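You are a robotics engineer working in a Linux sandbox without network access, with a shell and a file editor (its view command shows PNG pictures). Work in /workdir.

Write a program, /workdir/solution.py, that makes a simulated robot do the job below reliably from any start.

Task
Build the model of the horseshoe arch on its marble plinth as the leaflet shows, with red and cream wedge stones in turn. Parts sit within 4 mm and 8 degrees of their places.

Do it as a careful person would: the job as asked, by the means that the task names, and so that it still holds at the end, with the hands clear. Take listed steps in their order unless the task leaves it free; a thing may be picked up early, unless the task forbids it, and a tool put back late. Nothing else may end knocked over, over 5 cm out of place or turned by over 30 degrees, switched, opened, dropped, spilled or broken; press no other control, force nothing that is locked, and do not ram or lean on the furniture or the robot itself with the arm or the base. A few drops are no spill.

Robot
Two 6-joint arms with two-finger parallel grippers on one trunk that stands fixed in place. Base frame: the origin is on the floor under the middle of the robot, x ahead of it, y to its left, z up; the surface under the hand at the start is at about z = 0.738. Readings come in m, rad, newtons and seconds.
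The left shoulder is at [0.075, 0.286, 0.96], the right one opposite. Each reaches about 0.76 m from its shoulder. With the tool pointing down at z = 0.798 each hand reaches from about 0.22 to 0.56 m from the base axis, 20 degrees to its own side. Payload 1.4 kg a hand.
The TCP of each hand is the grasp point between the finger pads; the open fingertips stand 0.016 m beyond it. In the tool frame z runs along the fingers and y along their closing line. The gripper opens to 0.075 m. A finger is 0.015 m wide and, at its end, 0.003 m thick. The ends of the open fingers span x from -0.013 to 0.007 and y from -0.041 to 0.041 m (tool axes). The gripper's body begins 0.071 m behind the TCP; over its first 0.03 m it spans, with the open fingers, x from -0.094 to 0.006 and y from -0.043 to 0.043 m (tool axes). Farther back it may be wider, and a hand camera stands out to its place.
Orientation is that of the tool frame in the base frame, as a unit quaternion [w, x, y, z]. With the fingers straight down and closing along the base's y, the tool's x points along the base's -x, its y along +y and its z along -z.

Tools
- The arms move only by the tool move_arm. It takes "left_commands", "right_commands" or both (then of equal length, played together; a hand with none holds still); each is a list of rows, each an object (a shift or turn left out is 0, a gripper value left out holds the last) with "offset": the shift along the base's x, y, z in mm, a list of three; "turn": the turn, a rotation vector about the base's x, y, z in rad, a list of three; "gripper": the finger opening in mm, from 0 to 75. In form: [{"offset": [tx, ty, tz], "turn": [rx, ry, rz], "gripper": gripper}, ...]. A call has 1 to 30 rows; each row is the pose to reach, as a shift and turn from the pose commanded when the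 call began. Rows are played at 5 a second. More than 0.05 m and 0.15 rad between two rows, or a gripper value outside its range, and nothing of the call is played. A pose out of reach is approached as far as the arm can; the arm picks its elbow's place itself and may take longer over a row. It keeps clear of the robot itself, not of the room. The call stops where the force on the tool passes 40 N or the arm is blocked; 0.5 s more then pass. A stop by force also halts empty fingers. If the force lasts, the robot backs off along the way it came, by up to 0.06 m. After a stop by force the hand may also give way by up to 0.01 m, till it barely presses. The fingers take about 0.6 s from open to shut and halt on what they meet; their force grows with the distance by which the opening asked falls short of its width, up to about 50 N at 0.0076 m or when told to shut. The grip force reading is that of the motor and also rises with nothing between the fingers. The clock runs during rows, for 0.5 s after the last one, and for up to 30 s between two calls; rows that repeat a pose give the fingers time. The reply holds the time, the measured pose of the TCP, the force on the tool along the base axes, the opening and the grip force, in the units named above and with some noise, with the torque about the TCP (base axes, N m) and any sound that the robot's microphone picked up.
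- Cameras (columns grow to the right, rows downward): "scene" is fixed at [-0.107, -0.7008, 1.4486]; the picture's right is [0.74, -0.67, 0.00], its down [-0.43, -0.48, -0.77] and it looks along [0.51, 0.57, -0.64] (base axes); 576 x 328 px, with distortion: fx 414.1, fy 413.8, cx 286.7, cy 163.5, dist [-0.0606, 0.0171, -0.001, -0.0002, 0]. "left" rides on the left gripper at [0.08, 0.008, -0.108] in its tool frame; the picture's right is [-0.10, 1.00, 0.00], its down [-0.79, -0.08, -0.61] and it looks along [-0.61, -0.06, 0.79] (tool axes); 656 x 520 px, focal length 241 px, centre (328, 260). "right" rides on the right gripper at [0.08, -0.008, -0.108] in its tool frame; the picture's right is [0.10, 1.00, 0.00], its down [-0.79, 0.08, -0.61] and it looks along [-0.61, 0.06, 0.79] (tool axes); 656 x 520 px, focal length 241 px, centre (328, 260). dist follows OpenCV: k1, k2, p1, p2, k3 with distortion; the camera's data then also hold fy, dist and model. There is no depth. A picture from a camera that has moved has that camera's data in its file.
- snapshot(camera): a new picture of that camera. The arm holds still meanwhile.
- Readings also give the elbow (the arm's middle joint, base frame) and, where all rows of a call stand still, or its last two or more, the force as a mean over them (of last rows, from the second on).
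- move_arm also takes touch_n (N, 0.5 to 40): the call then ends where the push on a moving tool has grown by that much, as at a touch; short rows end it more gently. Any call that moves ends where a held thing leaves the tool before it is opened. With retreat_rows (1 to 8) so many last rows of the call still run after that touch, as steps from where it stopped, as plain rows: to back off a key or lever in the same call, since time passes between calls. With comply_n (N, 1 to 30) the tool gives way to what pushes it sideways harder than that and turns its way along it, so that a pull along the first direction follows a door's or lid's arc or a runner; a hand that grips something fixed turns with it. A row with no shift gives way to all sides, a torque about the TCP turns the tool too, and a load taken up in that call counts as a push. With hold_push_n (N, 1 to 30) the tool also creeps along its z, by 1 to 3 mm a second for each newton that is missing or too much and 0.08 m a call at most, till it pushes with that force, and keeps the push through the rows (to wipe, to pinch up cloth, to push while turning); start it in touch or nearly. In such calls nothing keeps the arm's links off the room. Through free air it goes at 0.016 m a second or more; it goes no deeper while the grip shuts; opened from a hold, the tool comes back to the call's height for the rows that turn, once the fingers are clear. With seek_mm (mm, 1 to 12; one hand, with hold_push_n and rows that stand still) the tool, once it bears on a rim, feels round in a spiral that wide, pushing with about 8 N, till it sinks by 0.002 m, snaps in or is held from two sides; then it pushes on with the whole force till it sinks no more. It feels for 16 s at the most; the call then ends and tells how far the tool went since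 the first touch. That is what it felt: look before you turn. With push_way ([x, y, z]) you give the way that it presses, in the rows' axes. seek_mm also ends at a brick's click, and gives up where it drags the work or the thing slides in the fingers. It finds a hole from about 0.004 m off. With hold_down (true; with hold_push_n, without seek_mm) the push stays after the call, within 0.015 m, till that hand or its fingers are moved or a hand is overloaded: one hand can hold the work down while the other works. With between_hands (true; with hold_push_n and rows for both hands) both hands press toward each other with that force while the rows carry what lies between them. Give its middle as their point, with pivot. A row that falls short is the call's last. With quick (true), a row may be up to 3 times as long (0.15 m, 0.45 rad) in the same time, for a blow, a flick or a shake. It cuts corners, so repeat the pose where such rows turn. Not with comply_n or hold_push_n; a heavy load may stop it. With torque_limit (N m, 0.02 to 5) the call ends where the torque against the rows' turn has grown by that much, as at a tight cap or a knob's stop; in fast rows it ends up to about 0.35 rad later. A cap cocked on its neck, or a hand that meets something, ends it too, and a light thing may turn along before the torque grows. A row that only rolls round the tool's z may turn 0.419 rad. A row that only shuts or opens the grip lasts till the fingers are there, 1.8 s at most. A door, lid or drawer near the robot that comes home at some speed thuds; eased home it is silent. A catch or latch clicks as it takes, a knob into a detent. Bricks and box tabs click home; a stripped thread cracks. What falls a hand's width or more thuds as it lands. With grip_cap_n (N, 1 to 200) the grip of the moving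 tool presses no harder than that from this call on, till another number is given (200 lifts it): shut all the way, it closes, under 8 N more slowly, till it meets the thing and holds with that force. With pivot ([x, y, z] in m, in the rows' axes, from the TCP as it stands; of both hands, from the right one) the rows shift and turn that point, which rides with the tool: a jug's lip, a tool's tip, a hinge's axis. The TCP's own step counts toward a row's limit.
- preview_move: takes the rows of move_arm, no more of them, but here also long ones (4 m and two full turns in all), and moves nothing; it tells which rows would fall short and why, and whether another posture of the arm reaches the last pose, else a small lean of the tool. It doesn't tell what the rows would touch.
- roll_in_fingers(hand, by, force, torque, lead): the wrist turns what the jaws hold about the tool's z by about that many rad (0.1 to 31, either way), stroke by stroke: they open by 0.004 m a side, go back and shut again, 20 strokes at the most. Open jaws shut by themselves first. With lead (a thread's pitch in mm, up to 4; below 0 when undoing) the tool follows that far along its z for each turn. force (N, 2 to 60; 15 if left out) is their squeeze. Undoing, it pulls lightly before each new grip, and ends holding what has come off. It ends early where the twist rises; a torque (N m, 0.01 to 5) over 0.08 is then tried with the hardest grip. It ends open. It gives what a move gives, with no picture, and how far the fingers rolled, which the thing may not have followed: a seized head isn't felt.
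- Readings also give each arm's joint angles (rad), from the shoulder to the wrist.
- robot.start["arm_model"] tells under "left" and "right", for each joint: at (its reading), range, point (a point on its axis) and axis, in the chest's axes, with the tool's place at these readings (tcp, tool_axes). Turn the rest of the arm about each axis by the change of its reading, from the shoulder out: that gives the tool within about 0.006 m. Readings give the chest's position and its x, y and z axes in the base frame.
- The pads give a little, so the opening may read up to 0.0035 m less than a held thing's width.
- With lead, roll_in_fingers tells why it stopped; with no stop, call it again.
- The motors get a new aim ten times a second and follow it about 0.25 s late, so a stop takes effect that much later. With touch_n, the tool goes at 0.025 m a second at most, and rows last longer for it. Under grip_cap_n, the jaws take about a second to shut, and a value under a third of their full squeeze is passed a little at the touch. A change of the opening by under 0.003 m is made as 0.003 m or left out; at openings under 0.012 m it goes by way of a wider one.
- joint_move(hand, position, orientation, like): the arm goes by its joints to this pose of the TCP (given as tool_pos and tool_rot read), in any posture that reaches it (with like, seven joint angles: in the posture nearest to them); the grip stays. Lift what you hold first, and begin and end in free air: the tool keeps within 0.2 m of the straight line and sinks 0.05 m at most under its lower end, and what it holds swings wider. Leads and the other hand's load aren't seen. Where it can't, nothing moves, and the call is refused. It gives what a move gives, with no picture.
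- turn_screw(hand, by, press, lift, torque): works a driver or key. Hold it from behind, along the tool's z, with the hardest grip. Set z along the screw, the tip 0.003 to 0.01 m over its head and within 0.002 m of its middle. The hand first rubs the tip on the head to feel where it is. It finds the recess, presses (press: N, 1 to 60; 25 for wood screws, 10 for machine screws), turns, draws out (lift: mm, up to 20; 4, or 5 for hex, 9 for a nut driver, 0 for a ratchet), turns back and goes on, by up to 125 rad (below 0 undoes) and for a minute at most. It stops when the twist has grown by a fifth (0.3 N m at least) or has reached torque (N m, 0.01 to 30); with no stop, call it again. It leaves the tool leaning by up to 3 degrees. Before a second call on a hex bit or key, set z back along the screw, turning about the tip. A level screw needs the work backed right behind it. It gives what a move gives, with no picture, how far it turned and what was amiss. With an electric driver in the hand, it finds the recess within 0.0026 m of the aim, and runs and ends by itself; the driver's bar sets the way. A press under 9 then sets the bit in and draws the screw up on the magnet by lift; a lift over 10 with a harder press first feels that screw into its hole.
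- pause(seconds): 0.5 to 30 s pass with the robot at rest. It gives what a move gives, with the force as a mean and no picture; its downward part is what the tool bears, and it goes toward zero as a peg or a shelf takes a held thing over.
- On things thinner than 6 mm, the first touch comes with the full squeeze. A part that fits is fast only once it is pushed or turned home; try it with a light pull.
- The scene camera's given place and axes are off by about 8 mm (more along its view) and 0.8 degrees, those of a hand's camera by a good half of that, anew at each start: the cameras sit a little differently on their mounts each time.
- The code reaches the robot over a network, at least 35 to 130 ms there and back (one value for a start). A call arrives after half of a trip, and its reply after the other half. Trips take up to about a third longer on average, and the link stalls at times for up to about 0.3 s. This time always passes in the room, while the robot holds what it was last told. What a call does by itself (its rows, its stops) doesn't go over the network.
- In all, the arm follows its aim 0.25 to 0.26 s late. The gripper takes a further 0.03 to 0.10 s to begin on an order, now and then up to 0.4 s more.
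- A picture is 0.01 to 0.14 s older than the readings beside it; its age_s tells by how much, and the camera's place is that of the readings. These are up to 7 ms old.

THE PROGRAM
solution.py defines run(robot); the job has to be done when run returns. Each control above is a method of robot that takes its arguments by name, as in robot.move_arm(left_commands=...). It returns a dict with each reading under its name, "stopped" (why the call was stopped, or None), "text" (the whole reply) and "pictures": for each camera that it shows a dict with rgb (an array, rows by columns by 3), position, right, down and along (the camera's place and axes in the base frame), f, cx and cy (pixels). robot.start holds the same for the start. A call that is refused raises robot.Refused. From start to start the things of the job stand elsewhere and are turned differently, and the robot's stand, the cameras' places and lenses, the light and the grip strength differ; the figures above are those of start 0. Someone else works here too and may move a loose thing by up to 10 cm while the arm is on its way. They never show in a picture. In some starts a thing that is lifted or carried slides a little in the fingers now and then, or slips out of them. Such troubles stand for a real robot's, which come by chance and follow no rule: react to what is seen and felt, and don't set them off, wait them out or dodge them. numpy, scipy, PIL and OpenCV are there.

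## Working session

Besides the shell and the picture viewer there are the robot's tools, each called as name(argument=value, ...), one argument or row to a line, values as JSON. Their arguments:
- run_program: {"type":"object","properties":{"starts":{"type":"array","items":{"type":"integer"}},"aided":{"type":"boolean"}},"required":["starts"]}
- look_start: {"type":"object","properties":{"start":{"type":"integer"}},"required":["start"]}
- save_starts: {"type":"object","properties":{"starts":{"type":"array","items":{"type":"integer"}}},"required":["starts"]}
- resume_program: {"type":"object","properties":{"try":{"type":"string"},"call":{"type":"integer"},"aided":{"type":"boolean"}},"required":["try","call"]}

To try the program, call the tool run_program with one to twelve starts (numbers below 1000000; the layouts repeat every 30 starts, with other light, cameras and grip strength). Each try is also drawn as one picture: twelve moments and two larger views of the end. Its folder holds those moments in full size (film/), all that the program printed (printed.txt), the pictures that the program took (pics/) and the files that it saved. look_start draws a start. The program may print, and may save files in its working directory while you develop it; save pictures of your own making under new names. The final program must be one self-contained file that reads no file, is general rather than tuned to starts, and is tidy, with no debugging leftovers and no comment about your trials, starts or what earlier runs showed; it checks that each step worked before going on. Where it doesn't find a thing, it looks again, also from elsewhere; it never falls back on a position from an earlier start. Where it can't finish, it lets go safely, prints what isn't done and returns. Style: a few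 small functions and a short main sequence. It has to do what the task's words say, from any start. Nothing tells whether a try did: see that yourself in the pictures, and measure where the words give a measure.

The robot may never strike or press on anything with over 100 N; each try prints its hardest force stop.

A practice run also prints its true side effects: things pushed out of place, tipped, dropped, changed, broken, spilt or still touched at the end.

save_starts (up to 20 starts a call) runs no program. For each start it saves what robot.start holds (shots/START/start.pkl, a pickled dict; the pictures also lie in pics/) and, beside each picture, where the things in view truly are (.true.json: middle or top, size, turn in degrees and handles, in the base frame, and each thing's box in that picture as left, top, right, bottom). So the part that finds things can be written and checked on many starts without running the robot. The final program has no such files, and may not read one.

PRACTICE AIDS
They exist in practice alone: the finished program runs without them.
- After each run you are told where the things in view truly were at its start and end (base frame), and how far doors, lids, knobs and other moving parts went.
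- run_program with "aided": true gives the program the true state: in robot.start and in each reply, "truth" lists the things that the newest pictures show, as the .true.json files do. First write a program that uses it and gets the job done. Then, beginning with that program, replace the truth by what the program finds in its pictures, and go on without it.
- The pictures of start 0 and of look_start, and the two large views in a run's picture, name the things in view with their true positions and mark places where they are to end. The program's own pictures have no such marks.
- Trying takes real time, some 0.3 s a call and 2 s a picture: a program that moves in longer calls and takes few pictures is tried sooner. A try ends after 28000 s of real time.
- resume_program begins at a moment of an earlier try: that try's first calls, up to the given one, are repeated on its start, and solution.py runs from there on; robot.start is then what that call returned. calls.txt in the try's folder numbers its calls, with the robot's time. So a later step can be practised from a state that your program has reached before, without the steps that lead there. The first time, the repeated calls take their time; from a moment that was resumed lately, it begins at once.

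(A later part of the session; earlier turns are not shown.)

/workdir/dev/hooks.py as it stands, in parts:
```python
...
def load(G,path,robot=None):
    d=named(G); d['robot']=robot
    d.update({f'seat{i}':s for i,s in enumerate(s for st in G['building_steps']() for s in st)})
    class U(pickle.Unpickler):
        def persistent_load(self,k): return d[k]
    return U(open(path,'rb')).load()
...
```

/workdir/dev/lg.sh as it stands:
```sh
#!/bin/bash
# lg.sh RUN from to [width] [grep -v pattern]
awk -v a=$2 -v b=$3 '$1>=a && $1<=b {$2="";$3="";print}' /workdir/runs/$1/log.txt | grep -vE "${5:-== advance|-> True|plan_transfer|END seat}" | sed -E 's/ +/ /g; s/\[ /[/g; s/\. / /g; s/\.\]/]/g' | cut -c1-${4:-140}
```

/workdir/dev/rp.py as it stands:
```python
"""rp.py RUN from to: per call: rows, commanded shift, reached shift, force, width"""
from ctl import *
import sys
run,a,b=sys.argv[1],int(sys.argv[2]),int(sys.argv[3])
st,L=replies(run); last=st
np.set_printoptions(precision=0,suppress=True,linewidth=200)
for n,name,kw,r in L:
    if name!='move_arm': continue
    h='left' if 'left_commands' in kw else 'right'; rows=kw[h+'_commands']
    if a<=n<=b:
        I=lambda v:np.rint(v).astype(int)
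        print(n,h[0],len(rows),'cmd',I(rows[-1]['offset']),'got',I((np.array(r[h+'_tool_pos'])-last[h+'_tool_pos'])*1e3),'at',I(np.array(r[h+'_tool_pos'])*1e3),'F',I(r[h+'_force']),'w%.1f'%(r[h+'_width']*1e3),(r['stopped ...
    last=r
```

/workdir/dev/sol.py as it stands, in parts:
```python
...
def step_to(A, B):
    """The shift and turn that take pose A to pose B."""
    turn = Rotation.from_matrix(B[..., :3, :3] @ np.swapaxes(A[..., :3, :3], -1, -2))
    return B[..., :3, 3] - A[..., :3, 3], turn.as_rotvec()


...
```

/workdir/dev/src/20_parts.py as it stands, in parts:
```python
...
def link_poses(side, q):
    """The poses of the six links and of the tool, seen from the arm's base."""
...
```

View /workdir/tmp/m.png

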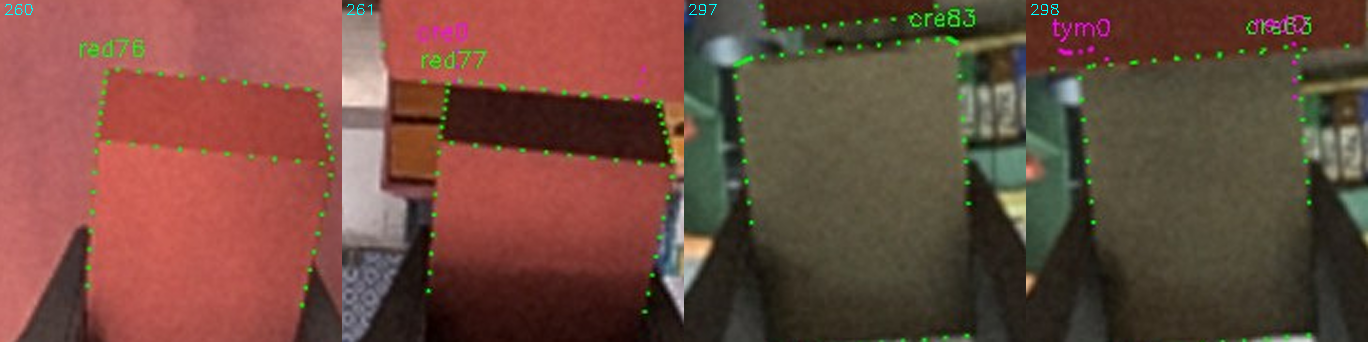

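```bash
cd /workdir/dev; export OMP_NUM_THREADS=1; cat > res2.py <<'E'
from ctl import *
A=np.load('../tmp/res.npy'); w=A[:,3]; g=A[:,4]>8
K=np.array([80,80,80,10,10,10.])
def cart(a,dq):
    p,q=link_poses(a[1],np.array([a[23:29],a[23:29]+dq]))[:,-1]; s,t=step_to(p,q); return np.r_[s,t]*1e3
S=np.array([.7,.7,.8,2.6,2.6,2.6])
for name,m in (('shaft',g&(w<25)),('stone',g&(w>29)&(w<29.75)),('spr',g&(w>29.75)&(w<31)),('tym',g&(w>36.5)&(w<37.15)),('foot',g&(w>37.15)&(w<39)),('cap',g&(w>40))):
    B=A[m]; U=np.array([cart(a,a[17:23]/K) for a in B])/S; R=B[:,29:]/S
    W=(U*R).sum(1)/(U*U).sum(1)
    print(name,len(B),'W %.2f'%np.median(W),'by start',*['%.2f'%np.median(W[B[:,0]==k]) for k in np.unique(B[:,0])],'res',np.median((R-np.median(W)*U)*S,0))
    if name in('tym','stone'):
        U1=np.array([cart(a,a[17:23]/K*(K>50)) for a in B])/S; U2=U-U1
        ok=abs(W-np.median(W))<.3*np.median(W)
        print('   big/small joints',np.linalg.lstsq(np.c_[U1[ok].ravel(),U2[ok].ravel()],R[ok].ravel(),rcond=None)[0]*100)
E
python res2.py; ./lg.sh 018_start61 62 75 120 "plan_transfer|== adv"; python rp.py 018_start61 63 68
```

```text
shaft 27 W 0.82 by start 0.71 1.02 0.75 0.49 0.93 0.82 res [-0.  -0.1  0.6 -0.2 -0.3 -0.6]
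stone 90 W 0.69 by start 0.75 0.69 0.74 0.62 res [ 0.3  0.  -0.2  0.8 -0.4 -0.4]
   big/small joints [74.4 58.2]
spr 19 W 1.06 by start 0.95 1.66 0.92 1.10 0.95 res [ 0.4  0.1 -0.4  0.1 -0.5 -0. ]
tym 72 W 1.87 by start 1.82 1.93 1.55 1.92 1.65 res [ 0.3 -0.1 -0.2  1.5 -1.7  1.8]
   big/small joints [173.2 199.7]
foot 25 W 0.46 by start 0.55 0.48 0.43 0.48 0.54 0.38 0.50 res [ 0.   0.1 -0.   1.4 -0.2  0.1]
cap 18 W 0.64 by start 0.51 1.26 0.66 0.78 0.40 0.38 res [ 0.1 -0.  -0.3  0.5 -1.2 -0.5]
64 pic27 r off [-3.9 -2.1 -9.1] [-9 13 -1] w37.8 n18 mar 0.75/0.4 foo 0.77/0.9 spr 0.47/0.3 load [-1.4 -0 2.9 -7.5 14.4 
64 -> [[St(foot [580 50 767]) St(foot [456 56 760])] [361]]
64 place St(foot [456 56 760]) 361 right tilt 49 grip [-2.4 -1.4 9.3] w38 cost 3.8 q [30 63 64 45 39 -81]
65 !! SETBACK stopped in row 7 (right hand): the held thing left the tool; the commanded pose is now the measured one
65 PRINT Setback: stopped in row 7 (right hand): the held thing left the tool; the commanded pose is now the measured on
65 -> [[St(foot [516 59 902]) St(foot [456 56 760])] [361]]
65 place St(foot [456 56 760]) 361 right tilt 49 grip [-2.4 1.4 9.3] w18 cost 4.2 q [39 42 112 -24 77 -10]
67 pic28 r off [0.6 -0.4 -0.5] [1 -3 0] w0.0 n18 mar 0.82/0.4 foo 0.21/0.6 red 0.81/0.7 LOW foot[457 55] load [-1.4 -0 2
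67 forget foot[457 55]
67 !! SETBACK the column foot slipped out of the fingers
67 PRINT Setback: the column foot slipped out of the fingers
67 look_at [457 55 753]
67 look_at [226 -424 753]
69 pic29 r off [1.5 2 -3.5] [3 -8 7] w0.0 n17 mar 0.66/0.2 sha 0.88/1.0 spr 0.79/0.8
69 look_at [301 453 753]
72 pic30 l off [-0.8 1.6 -1.2] [4 2 1] w75.0 n17 mar 0.53/0.2 tym 0.94/1.0 cap 0.87/1.0
72 look_at [525 -450 753]
75 pic31 r off [-4.4 -0 -4.4] [1 3 -11] w0.0 n17 mar 0.58/0.1 spr 0.78/1.0 sha 0.80/0.6
75 look_at [600 427 753]
63 r 7 cmd [ 0  0 40] got [-4 -3 30] at [573  36 788] F [-2 -1 -1] w37.8  
65 r 12 cmd [-120    5  136] got [-60   9 134] at [513  44 922] F [-13  -4  -2] w17.9 stopped in row 7 (right hand): the held thing left the tool; the commanded pose is now the measured one ['heard: thud']
66 r 10 cmd [-69   1  14] got [-70   2  13] at [444  46 935] F [-1 -1  2] w0.0  
68 r 18 cmd [-205 -450   43] got [-204 -448   40] at [ 239 -402  976] F [1 0 1] w0.0  
```

```bash
cd /workdir/dev; wc -l src/*; cat src/10_geometry.py src/20_parts.py
```

```text
  160 src/10_geometry.py
  228 src/20_parts.py
  276 src/30_belief.py
  325 src/40_finding.py
  328 src/50_planning.py
  522 src/60_acting.py
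 1839 total
"""Builds the model of the horseshoe arch on its plinth.

The hand cameras match edge models of the parts to the pictures.  One Kalman filter holds
the poses of all things together with the errors of the arms.  Each part is then carried to
its seat, if need be by way of a free spot on the table, and every step is checked by sight.
Lengths are in metres, except in the tables of shapes, which are in millimetres.
"""
from copy import copy
from itertools import product

import cv2
import numpy as np
from numpy.linalg import inv, norm
from scipy.spatial import ConvexHull, cKDTree
from scipy.spatial.transform import Rotation

MM = 0.001
TABLE = 0.738  # The world frame is tied to the table top; the arms' height above it is estimated.
X, Y, Z = np.eye(3)
RANDOM = np.random.default_rng(0)


class Setback(Exception):
    """A step did not work; the scene has to be looked at and planned anew."""


# ---------------------------------------------------------------- geometry

def pose(place=(0, 0, 0), turn=(0, 0, 0)):
    """4x4 transforms from positions and rotation vectors, which may be stacked."""
    place, turn = np.broadcast_arrays(np.asarray(place, float), np.asarray(turn, float))
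    T = np.zeros(place.shape[:-1] + (4, 4))
    matrices = Rotation.from_rotvec(turn.reshape(-1, 3).copy()).as_matrix()
    T[..., :3, :3], T[..., :3, 3], T[..., 3, 3] = matrices.reshape(place.shape + (3,)), place, 1
    return T


def spins(axis, count, span=2 * np.pi):
    return pose(turn=np.outer(np.arange(count) * span / count, axis))


def apply(T, points):
    return np.asarray(points) @ np.swapaxes(T[..., :3, :3], -1, -2) + (
        T[:3, 3] if T.ndim == 2 else T[..., None, :3, 3])


def moved(T, shift, turn=(0, 0, 0)):
    """T shifted, and turned about its own origin, along the axes of its parent."""
    result = pose(turn=turn) @ T + pose(shift) - np.eye(4)
    result[..., :3, 3] = T[..., :3, 3] + shift
    return result


def step_to(A, B):
    """The shift and turn that take pose A to pose B."""
    turn = Rotation.from_matrix(B[..., :3, :3] @ np.swapaxes(A[..., :3, :3], -1, -2))
    return B[..., :3, 3] - A[..., :3, 3], turn.as_rotvec()


def unit(v):
    return v / np.maximum(norm(v, axis=-1, keepdims=True), 1e-12)


def turn_onto(a, b):
    """The shortest turn that takes direction a to direction b."""
    axis = np.cross(a, b)
    return unit(axis if norm(axis) > 1e-9 else Y) * np.arctan2(norm(axis), np.dot(a, b))


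def grid(*axes):
    return np.stack(np.meshgrid(*axes, indexing="ij"), -1).reshape(-1, len(axes)).astype(float)


def span(reach, step):
    return np.arange(-round(reach / step), round(reach / step) + 1) * step


# ---------------------------------------------------------------- shapes

def lathe(profile, x=0, sides=36):
    """The rings of a round body with the given (radius, height) profile."""
    a = np.arange(sides) * 2 * np.pi / sides
    return np.array([np.c_[x + r * np.cos(a), r * np.sin(a), 0 * a + z] for r, z in profile]) * MM


def prism(profile, front, back):
    """The two rings of a prism with the given (x, z) profile."""
    x, z = np.array(profile, float).T
    return np.array([np.c_[x, 0 * x + y, z] for y in (front, back)]) * MM


def box(x, y, z):
    return prism([(x[0], z[0]), (x[1], z[0]), (x[1], z[1]), (x[0], z[1])], *y)


def body_edges(rings):
    """Each edge of a body as its two ends and the normals of the faces that meet there."""
    ahead, axis = np.roll(rings, -1, 1), unit(rings[-1].mean(0) - rings[0].mean(0))
    sense = np.sign(np.cross(rings[0], ahead[0]).sum(0) @ axis)
    walls = sense * unit(np.cross(ahead[:-1] - rings[:-1], rings[1:] - rings[:-1]))
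    cap = np.broadcast_to(axis, walls[:1].shape)
    faces = np.concatenate([-cap, walls, cap])
    around = np.stack([rings, ahead, faces[:-1], faces[1:]], 2)
    along = np.stack([rings[:-1], rings[1:], walls, np.roll(walls, 1, 1)], 2)
    return np.concatenate([around, along]).reshape(-1, 4, 3)


def line_on(points, normal):
    """The edges of a line that is drawn on a face."""
    normals = np.broadcast_to(normal, points[1:].shape)
    return np.stack([points[:-1], points[1:], normals, normals], 1)


def skin(corners, spacing):
    """Points spread over the convex hull of the corners."""
    triangles = corners[ConvexHull(corners).simplices]
    areas = norm(np.cross(*np.swapaxes(triangles[:, 1:] - triangles[:, :1], 0, 1)), axis=1)
    picks = RANDOM.choice(len(areas), int(areas.sum() / spacing ** 2), p=areas / areas.sum())
    return np.einsum("ij,ijk->ik", RANDOM.dirichlet([1, 1, 1], len(picks)), triangles[picks])


class Shape:
    """Points on the edges of a thing, and the convex pieces that it fills."""

    def __init__(self, bodies, lines=(), pieces=None, spacing=3 * MM):
        edges = np.concatenate([body_edges(body) for body in bodies] + list(lines))
        counts = np.ceil(norm(edges[:, 1] - edges[:, 0], axis=1) / spacing).astype(int)
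        share = np.concatenate([(np.arange(n) + 0.5) / n for n in counts])[:, None]
        edges = np.repeat(edges, counts, 0)
        self.points = edges[:, 0] * (1 - share) + edges[:, 1] * share
        self.tangents, self.normals = unit(edges[:, 1] - edges[:, 0]), edges[:, 2:]
        fold = (edges[:, 2] * edges[:, 3]).sum(1)
        self.sharp = (fold < 0.9) | (fold > 0.99999)
        self.pieces = [piece.reshape(-1, 3) for piece in pieces or bodies]
        self.planes = [np.unique(ConvexHull(p).equations.round(6), axis=0) for p in self.pieces]
        self.corners = np.concatenate(self.pieces)
        self.skin = np.concatenate([self.points] + [skin(p, spacing) for p in self.pieces])
        self.middle = (self.points.min(0) + self.points.max(0)) / 2
        self.radius = norm(self.corners - self.middle, axis=1).max()

    def hides(self, eye, points, margin):
        """Which of the points this shape, grown by the margin, hides from the eye."""
        rays = points - eye
        nearest = np.clip(rays @ (self.middle - eye) / (rays * rays).sum(1), 0, 1)
        close = norm(eye + rays * nearest[:, None] - self.middle, axis=1) < self.radius + margin
        hidden = np.zeros(len(points), bool)
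        for planes in self.planes if close.any() else ():
            slope = rays[close] @ planes[:, :3].T + 1e-12
            cut = (margin - planes[:, :3] @ eye - planes[:, 3]) / slope
            enters = np.where(slope < 0, cut, 0).max(1).clip(min=0)
            hidden[close] |= enters < np.where(slope > 0, cut, 1).min(1).clip(max=1)
        return hidden

    def edges_seen(self, eye):
        """Indices of the edge points that show from the eye."""
        facing = np.einsum("ijk,ik->ij", self.normals, unit(eye - self.points))
        seen = np.flatnonzero((facing.prod(1) < 0) | self.sharp & (facing.min(1) > 0.12))
        return seen[~self.hides(eye, self.points[seen], -0.4 * MM)]


# ---------------------------------------------------------------- the kit

ROD_X, ROD_TOP, PLINTH_TOP = 72, 160, 22
ARCH_CENTRE, STONE_RADIUS = 27.5, 74.1  # above the tympanum's foot; of a wedge's middle
PINCH = np.array([-0.5, 0, 11]) * MM  # the point of the tool frame that is put on a part's grip
POINTING_DOWN = pose(turn=np.pi * Y)


class Kind:
    """A kind of thing: its shape and colour, how it can lie and how it can be held.

    likes:  turns that leave it looking the same
    downs:  its directions that can point down on the table, the usual one first
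    grips:  (point between the pads, closing direction, width, cost); those that cost
            2 or more only serve to bring it to a better place on the table
    """

    def __init__(self, name, shape, colour="pale", likes=spins(Z, 1), downs=(-Z,), grips=()):
        self.name, self.shape, self.colour, self.likes = name, shape, colour, likes
        self.round = len(likes) > 2
        self.clearness = {"teal": 0.75, "black": 0.9}.get(colour, 1)  # dark things show fewer edges
        self.rests = [self.resting(unit(np.array(down, float))) for down in downs]
        grasps = [(pose(np.multiply(point, MM), turn_onto(Y, closing)) @ lean @ POINTING_DOWN
                   @ flip @ pose(-PINCH), width * MM, cost)
                  for point, closing, width, cost in grips
                  for lean, flip in product(spins(Y, 60), spins(Z, 1 if len(likes) > 1 else 2))]
        self.grasps, self.widths, self.costs = (np.array([g[i] for g in grasps]) for i in range(3))

    def offset(self, A, B):
        """The distance and the angle between two poses of it, as far as they can be told apart."""
        angle = (norm(turn_onto(A[:3, 2], B[:3, 2])) if self.round
                 else norm(step_to(A @ self.likes, B)[1], axis=1).min())
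        return norm(apply(A, self.shape.middle) - apply(B, self.shape.middle)), angle

    def near(self, A, B, distance, angle):
        return np.all(np.less(self.offset(A, B), (distance, angle)))

    def held_by(self, grasp, width):
        """This kind with one more grasp: the one by which a hand holds it now."""
        closing = np.abs(self.grasps[self.costs < 2, :3, 1] @ grasp[:3, 1]).max()
        kind = copy(self)
        kind.grasps, kind.widths = np.r_[self.grasps, [grasp]], np.r_[self.widths, width]
        kind.costs = np.r_[self.costs, 1.5 if self.round or closing > 0.985 else 3]
        return kind

    def resting(self, down):
        """The pose in which it lies on the table over the origin with that direction down."""
        T = pose(turn=turn_onto(down, -Z))
        x, y, _ = apply(T, self.shape.middle)
        return moved(T, [-x, -y, TABLE - apply(T, self.shape.corners)[:, 2].min()])


def bore(height):
    rims = lathe([(3.3, 0), (3.3, height)], sides=16)
    return [line_on(np.r_[rim, rim[:1]], normal) for rim, normal in zip(rims, (-Z, Z))]


def turned_part(name, profile, width, heights, downs):
    grips = [((0, 0, z), Y, width, 0.1 * i) for i, z in enumerate(heights)]
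    shape = Shape([lathe(profile)], bore(profile[-1][1]))
    return Kind(name, shape, likes=spins(Z, 24), downs=downs, grips=grips)


def springer():
    side = np.array([(23, 0), (23, 36), (-16.4, 36), (-16.9, 29), (-18.3, 22), (-20.7, 15),
                     (-24, 8), (-32, 8), (-32, 0)])
    pieces = [prism(side[i], -15, 15) for i in ([0, 1, 2, 4], [0, 4, 6], [0, 6, 7, 8])]
    grips = [((1, 0, 20), Y, 30, 0), ((2, 0, 28), Y, 30, 0.3), ((3, 0, 31), X, 40.5, 1.5)]
    return Kind("springer block", Shape([prism(side, -15, 15)], bore(36), pieces),
                downs=(-Z, Y, -Y, X, Z, (-28, 0, 15.6)), grips=grips)


def tympanum():
    def disc(radius):
        low = np.arcsin(ARCH_CENTRE / radius)
        a = np.linspace(-low, np.pi + low, 40)
        return np.c_[radius * np.cos(a), ARCH_CENTRE + radius * np.sin(a)]

    bodies = [prism(disc(61.4), -18.45, -15.9), prism(disc(55), -15.9, 15.9),
              prism(disc(61.4), 15.9, 18.45)]
    borders = [line_on(ring, face) for ring, face in zip(prism(disc(56.7), -18.45, 18.45), (-Y, Y))]
    grips = [((0, 0, 58), Y, 36.9, 0), ((0, 0, 70), Y, 36.9, 0.4)]
    return Kind("tympanum panel", Shape(bodies, borders), "teal", spins(Z, 2), (-Z, Y), grips)


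def wedge(name, colour):
    side = [(-9.4, -19.45), (9.4, -19.45), (16.3, 19.45), (-16.3, 19.45)]
    grips = [((0, 0, 4), Y, 30, 0), ((0, 0, 9), Y, 30, 0.2)]
    for s in (1, -1):
        grips += [((5 * s, 0, 11), Y, 30, 0.5), ((8 * s, 0, 14), Y, 30, 1), ((3 * s, 0, 0), Z, 38.9, 2),
                  ((3 * s, 0, 0), -Z, 38.9, 2)]
    return Kind(name, Shape([prism(side, -15, 15)]), colour, spins(Z, 2),
                ((38.9, 0, -6.9), -Z, Y, Z), grips)


FOOT = turned_part("column foot", [(19.6, 0), (19.6, 7.6), (14.5, 16)], 38.5, (7.5, 8.7, 9.8), (-Z, Z))
SHAFT = turned_part("column shaft", [(11.8, 0), (11.8, 70)], 24, (53, 60), (-Z, X))
CAPITAL = turned_part("column capital", [(13.8, 0), (20.75, 12.7), (20.75, 24)], 41, (15, 18), (-Z, Z))
SPRINGER, TYMPANUM = springer(), tympanum()
RED, CREAM = wedge("red wedge stone", "red"), wedge("cream wedge stone", "pale")
STONES = (RED, CREAM)
STOCK = {TYMPANUM: 1, FOOT: 2, SHAFT: 2, CAPITAL: 2, SPRINGER: 2, RED: 5, CREAM: 4}
PLINTH = Kind("marble plinth", colour="black", likes=spins(Z, 2), shape=Shape(
    [box((-129.7, 129.7), (-49.3, 49.3), (0, 21))]  # the bevel makes it look lower than it is
    + [lathe([(3, 21), (3, ROD_TOP - 4), (1, ROD_TOP)], x, 16) for x in (ROD_X, -ROD_X)]))
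ROD = Kind("rod", PLINTH.shape, likes=spins(Z, 24),
           grips=[((0, 0, z), Y, 16, z / 40) for z in (35, 45, 55, 65, 75, 88)])
OUTER_FACE = Kind("outer face of a stone", RED.shape, likes=spins(Z, 2), grips=[((0, 0, 26), Y, 0, 0)])
LEAFLET = Kind("leaflet", Shape(
    [], [line_on(np.array([(-97, -210.4, 5), (-97, 210.4, 5), (53.7, 210.4, 265.6),
                           (53.7, -210.4, 265.6), (-97, -210.4, 5)]) * MM, (-0.75 ** 0.5, 0, 0.5))],
    [prism([(-97, 0), (-97, 5), (53.7, 265.6), (97, 0)], -210.4, 210.4)], spacing=8 * MM))


class Seat:
    """A part's place in the plinth's frame, and the ways to bring it there.

    ways:   the part's shifts from the seat on arrival, while aiming and at release, and a cost
    doubt:  how far it may shift and turn once it is let go
    slack:  how far short of the release it may stop and still end up in its place
    """

    def __init__(self, kind, place, turn, ways, doubt, slack):
        self.kind, self.local = kind, pose(np.multiply(place, MM), turn)
        self.ways = [(np.array(shifts) * MM, cost) for shifts, cost in ways]
        self.doubt, self.slack = np.array(doubt), slack * MM

    def rests_on(self, other):
        (x, _, z), (other_x, _, other_z) = self.local[:3, 3], other.local[:3, 3]
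        return z > other_z and x * other_x >= 0


def rod_seat(kind, side, z):
    above = (ROD_TOP + 5 - z) * Z
    gaps = (2, 20, 35, 48, 60) if kind is FOOT else (1,)  # the rod may bar the palm
    ways = [([above + 12 * Z, above, gap * Z], 0.03 * gap) for gap in gaps]
    doubt = (0.2, 0.2, 0.3, 3, 3, 0 if kind.round else 30)
    return Seat(kind, (side * ROD_X, 0, z), (side < 0) * np.pi * Z, ways, doubt, 4 if kind.round else 2.5)


def stone_seat(kind, lean, centre):
    out = np.array([np.sin(lean), 0, np.cos(lean)])
    up = np.sign(lean) * np.cross(out, Y)
    steep = abs(lean) < 0.5  # such a stone slides home by its own weight
    last = [11 * out + 3 * up, (3 if steep else 0.3) * out + 0.8 * up]
    ways = [([14 * out + rise * Z, *last], cost) for rise, cost in ((30 if steep else 16, 0), (8, 1))]
    return Seat(kind, centre * Z + STONE_RADIUS * out, lean * Y, ways, (1, 0.7, 1, 15, 25, 25), 2 if steep else 1.3)


def building_steps():
    """The seats in the leaflet's order; those of one step may be filled in any order."""
    steps, z = [], PLINTH_TOP
    for kind, height in ((FOOT, 16), (SHAFT, 70), (CAPITAL, 24), (SPRINGER, 8)):
        steps.append([rod_seat(kind, side, z) for side in (1, -1)])
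        z += height
    steps.append([Seat(TYMPANUM, z * Z, 0 * Z, [([44 * Z, 33 * Z, 0 * Z], 0)], (0.6, 0.6, 0.4, 4, 4, 12), 2.5)])
    for i, kind in enumerate((RED, CREAM, RED, CREAM, RED)):
        steps.append([stone_seat(kind, np.radians(lean), z + ARCH_CENTRE)
                      for lean in sorted({80 - 20 * i, 20 * i - 80}, reverse=True)])
    return steps


# ---------------------------------------------------------------- the robot's build

SIDES = {"left": 1, "right": -1}
LOWEST = np.array([-2.583, -1.535, 0.35, -1.535, 0.035, -2.059])
HIGHEST = np.array([3.019, 2.059, 3.054, 1.535, 3.106, 2.059])
SHOULDER, UPPER_ARM, FOREARM, CROOK, WRIST = 0.02, 0.264, 0.25224, 0.24018, 0.074
TCP = np.array([0.044, 0, 0.1663])
WEIGHTS = [((0, 0, 0.13), 13.7), ((-0.05, 0, 0.12), 9.3), ((-0.03, 0, 0.06), 4.4),
           ((0, 0, 0.035), 3.9), ((0, 0, 0.08), 5.9)]  # where each link's weight acts, and N
GIVE = np.array([0, 0.55, 0.55, 6, 6, 0]) * 1e-3  # rad per N m that the motors do not see
OPEN = 75 * MM
FINGER_SIDE = np.array([(5.5, 16, 3.5), (-6, 16, 3.5), (-18, 3, 4), (-35, -15, 6), (-51, -28, 8),
                        (-95, -51, 10), (-95, -70, 20), (5.5, -70, 26), (5.5, -46, 25)])  # x, z, thick
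FINGERS = {s: Shape([prism(FINGER_SIDE[:, :2], 0, s * FINGER_SIDE[:, 2])], spacing=0.02)
           for s in (1, -1)}
PALM = Shape([box((-94, 12), (-65, 65), (-200, -66))], spacing=0.02)
FINGER_OUTLINE = np.array([(4, 59.8, -42.1), (4, 46.1, -9.4), (5, 40.6, 16.5), (5, 37.8, 15.6),
                           (-6, 37.9, 16.5), (-18, 38, 3.7), (-48, 40.4, -26.5)]) * MM
OPEN_HAND = Kind("open hand", Shape(
    [], [line_on(FINGER_OUTLINE * (1, s, 1), X) for s in (1, -1)], PALM.pieces[:1], 2 * MM))


def link_poses(side, q):
    """The poses of the six links and of the tool, seen from the arm's base."""
    places = [(0, 0, 0), SHOULDER * X, UPPER_ARM * Z, (-0.06, 0, 0.245), WRIST * Z, (0, 0, 0), TCP]
    angles = (q - np.pi / 2 * np.eye(6)[4]) @ np.eye(6, 7)
    links = pose(places, joint_axes(side) * angles[..., None])
    for i in range(1, 7):
        links[..., i, :, :] = links[..., i - 1, :, :] @ links[..., i, :, :]
    return links


def joint_axes(side):
    return np.array([-side * Z, Y, Y, Y, -side * X, -side * Z, 0 * Z])


def solve_joints(side, T):
    """Joint angles for tool poses seen from the arm's base; out of reach the elbow is straight."""
    x, z = T[..., :3, 0], T[..., :3, 2]
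    wrist = T[..., :3, 3] - T[..., :3, :3] @ TCP
    heading = np.arctan2(wrist[..., 1], wrist[..., 0])
    c, s = np.cos(heading), np.sin(heading)
    pitch = np.arctan2(z[..., 0] * c + z[..., 1] * s, z[..., 2]) % (2 * np.pi)
    swing = np.arcsin(np.clip(z[..., 1] * c - z[..., 0] * s, -1, 1))
    out = np.hypot(wrist[..., 0], wrist[..., 1]) - SHOULDER - WRIST * np.sin(pitch)
    up = wrist[..., 2] - WRIST * np.cos(pitch)
    stretch = (out ** 2 + up ** 2 - UPPER_ARM ** 2 - FOREARM ** 2) / (2 * UPPER_ARM * FOREARM)
    elbow = np.arccos(np.clip(stretch, -1, 1))
    lift = np.arctan2(out, up) - np.arctan2(FOREARM * np.sin(elbow), UPPER_ARM + FOREARM * np.cos(elbow))
    unrolled = np.stack([np.cos(pitch) * c, np.cos(pitch) * s, -np.sin(pitch)], -1)
    roll = np.arctan2((np.cross(unrolled, x) * z).sum(-1), (unrolled * x).sum(-1))
    return np.stack([-side * heading, lift, elbow + CROOK, pitch - lift - elbow - CROOK,
                     np.pi / 2 + side * swing, -side * roll], -1)


def sag(side, q):
    """How far the arm's weight bends each joint beyond its reading."""
    links = link_poses(side, q)
    axes = np.einsum("ijk,ik->ij", links[:6, :3, :3], joint_axes(side)[:6])
    torque = np.zeros(6)
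    for i, (centre, weight) in enumerate(WEIGHTS, 2):
        levers = apply(links[i - 1], centre) - links[:i, :3, 3]
        torque[:i] += (np.cross(levers, -weight * Z) * axes[:i]).sum(1)
    return torque * GIVE + 0.002 * np.tanh(torque / 0.05)
```

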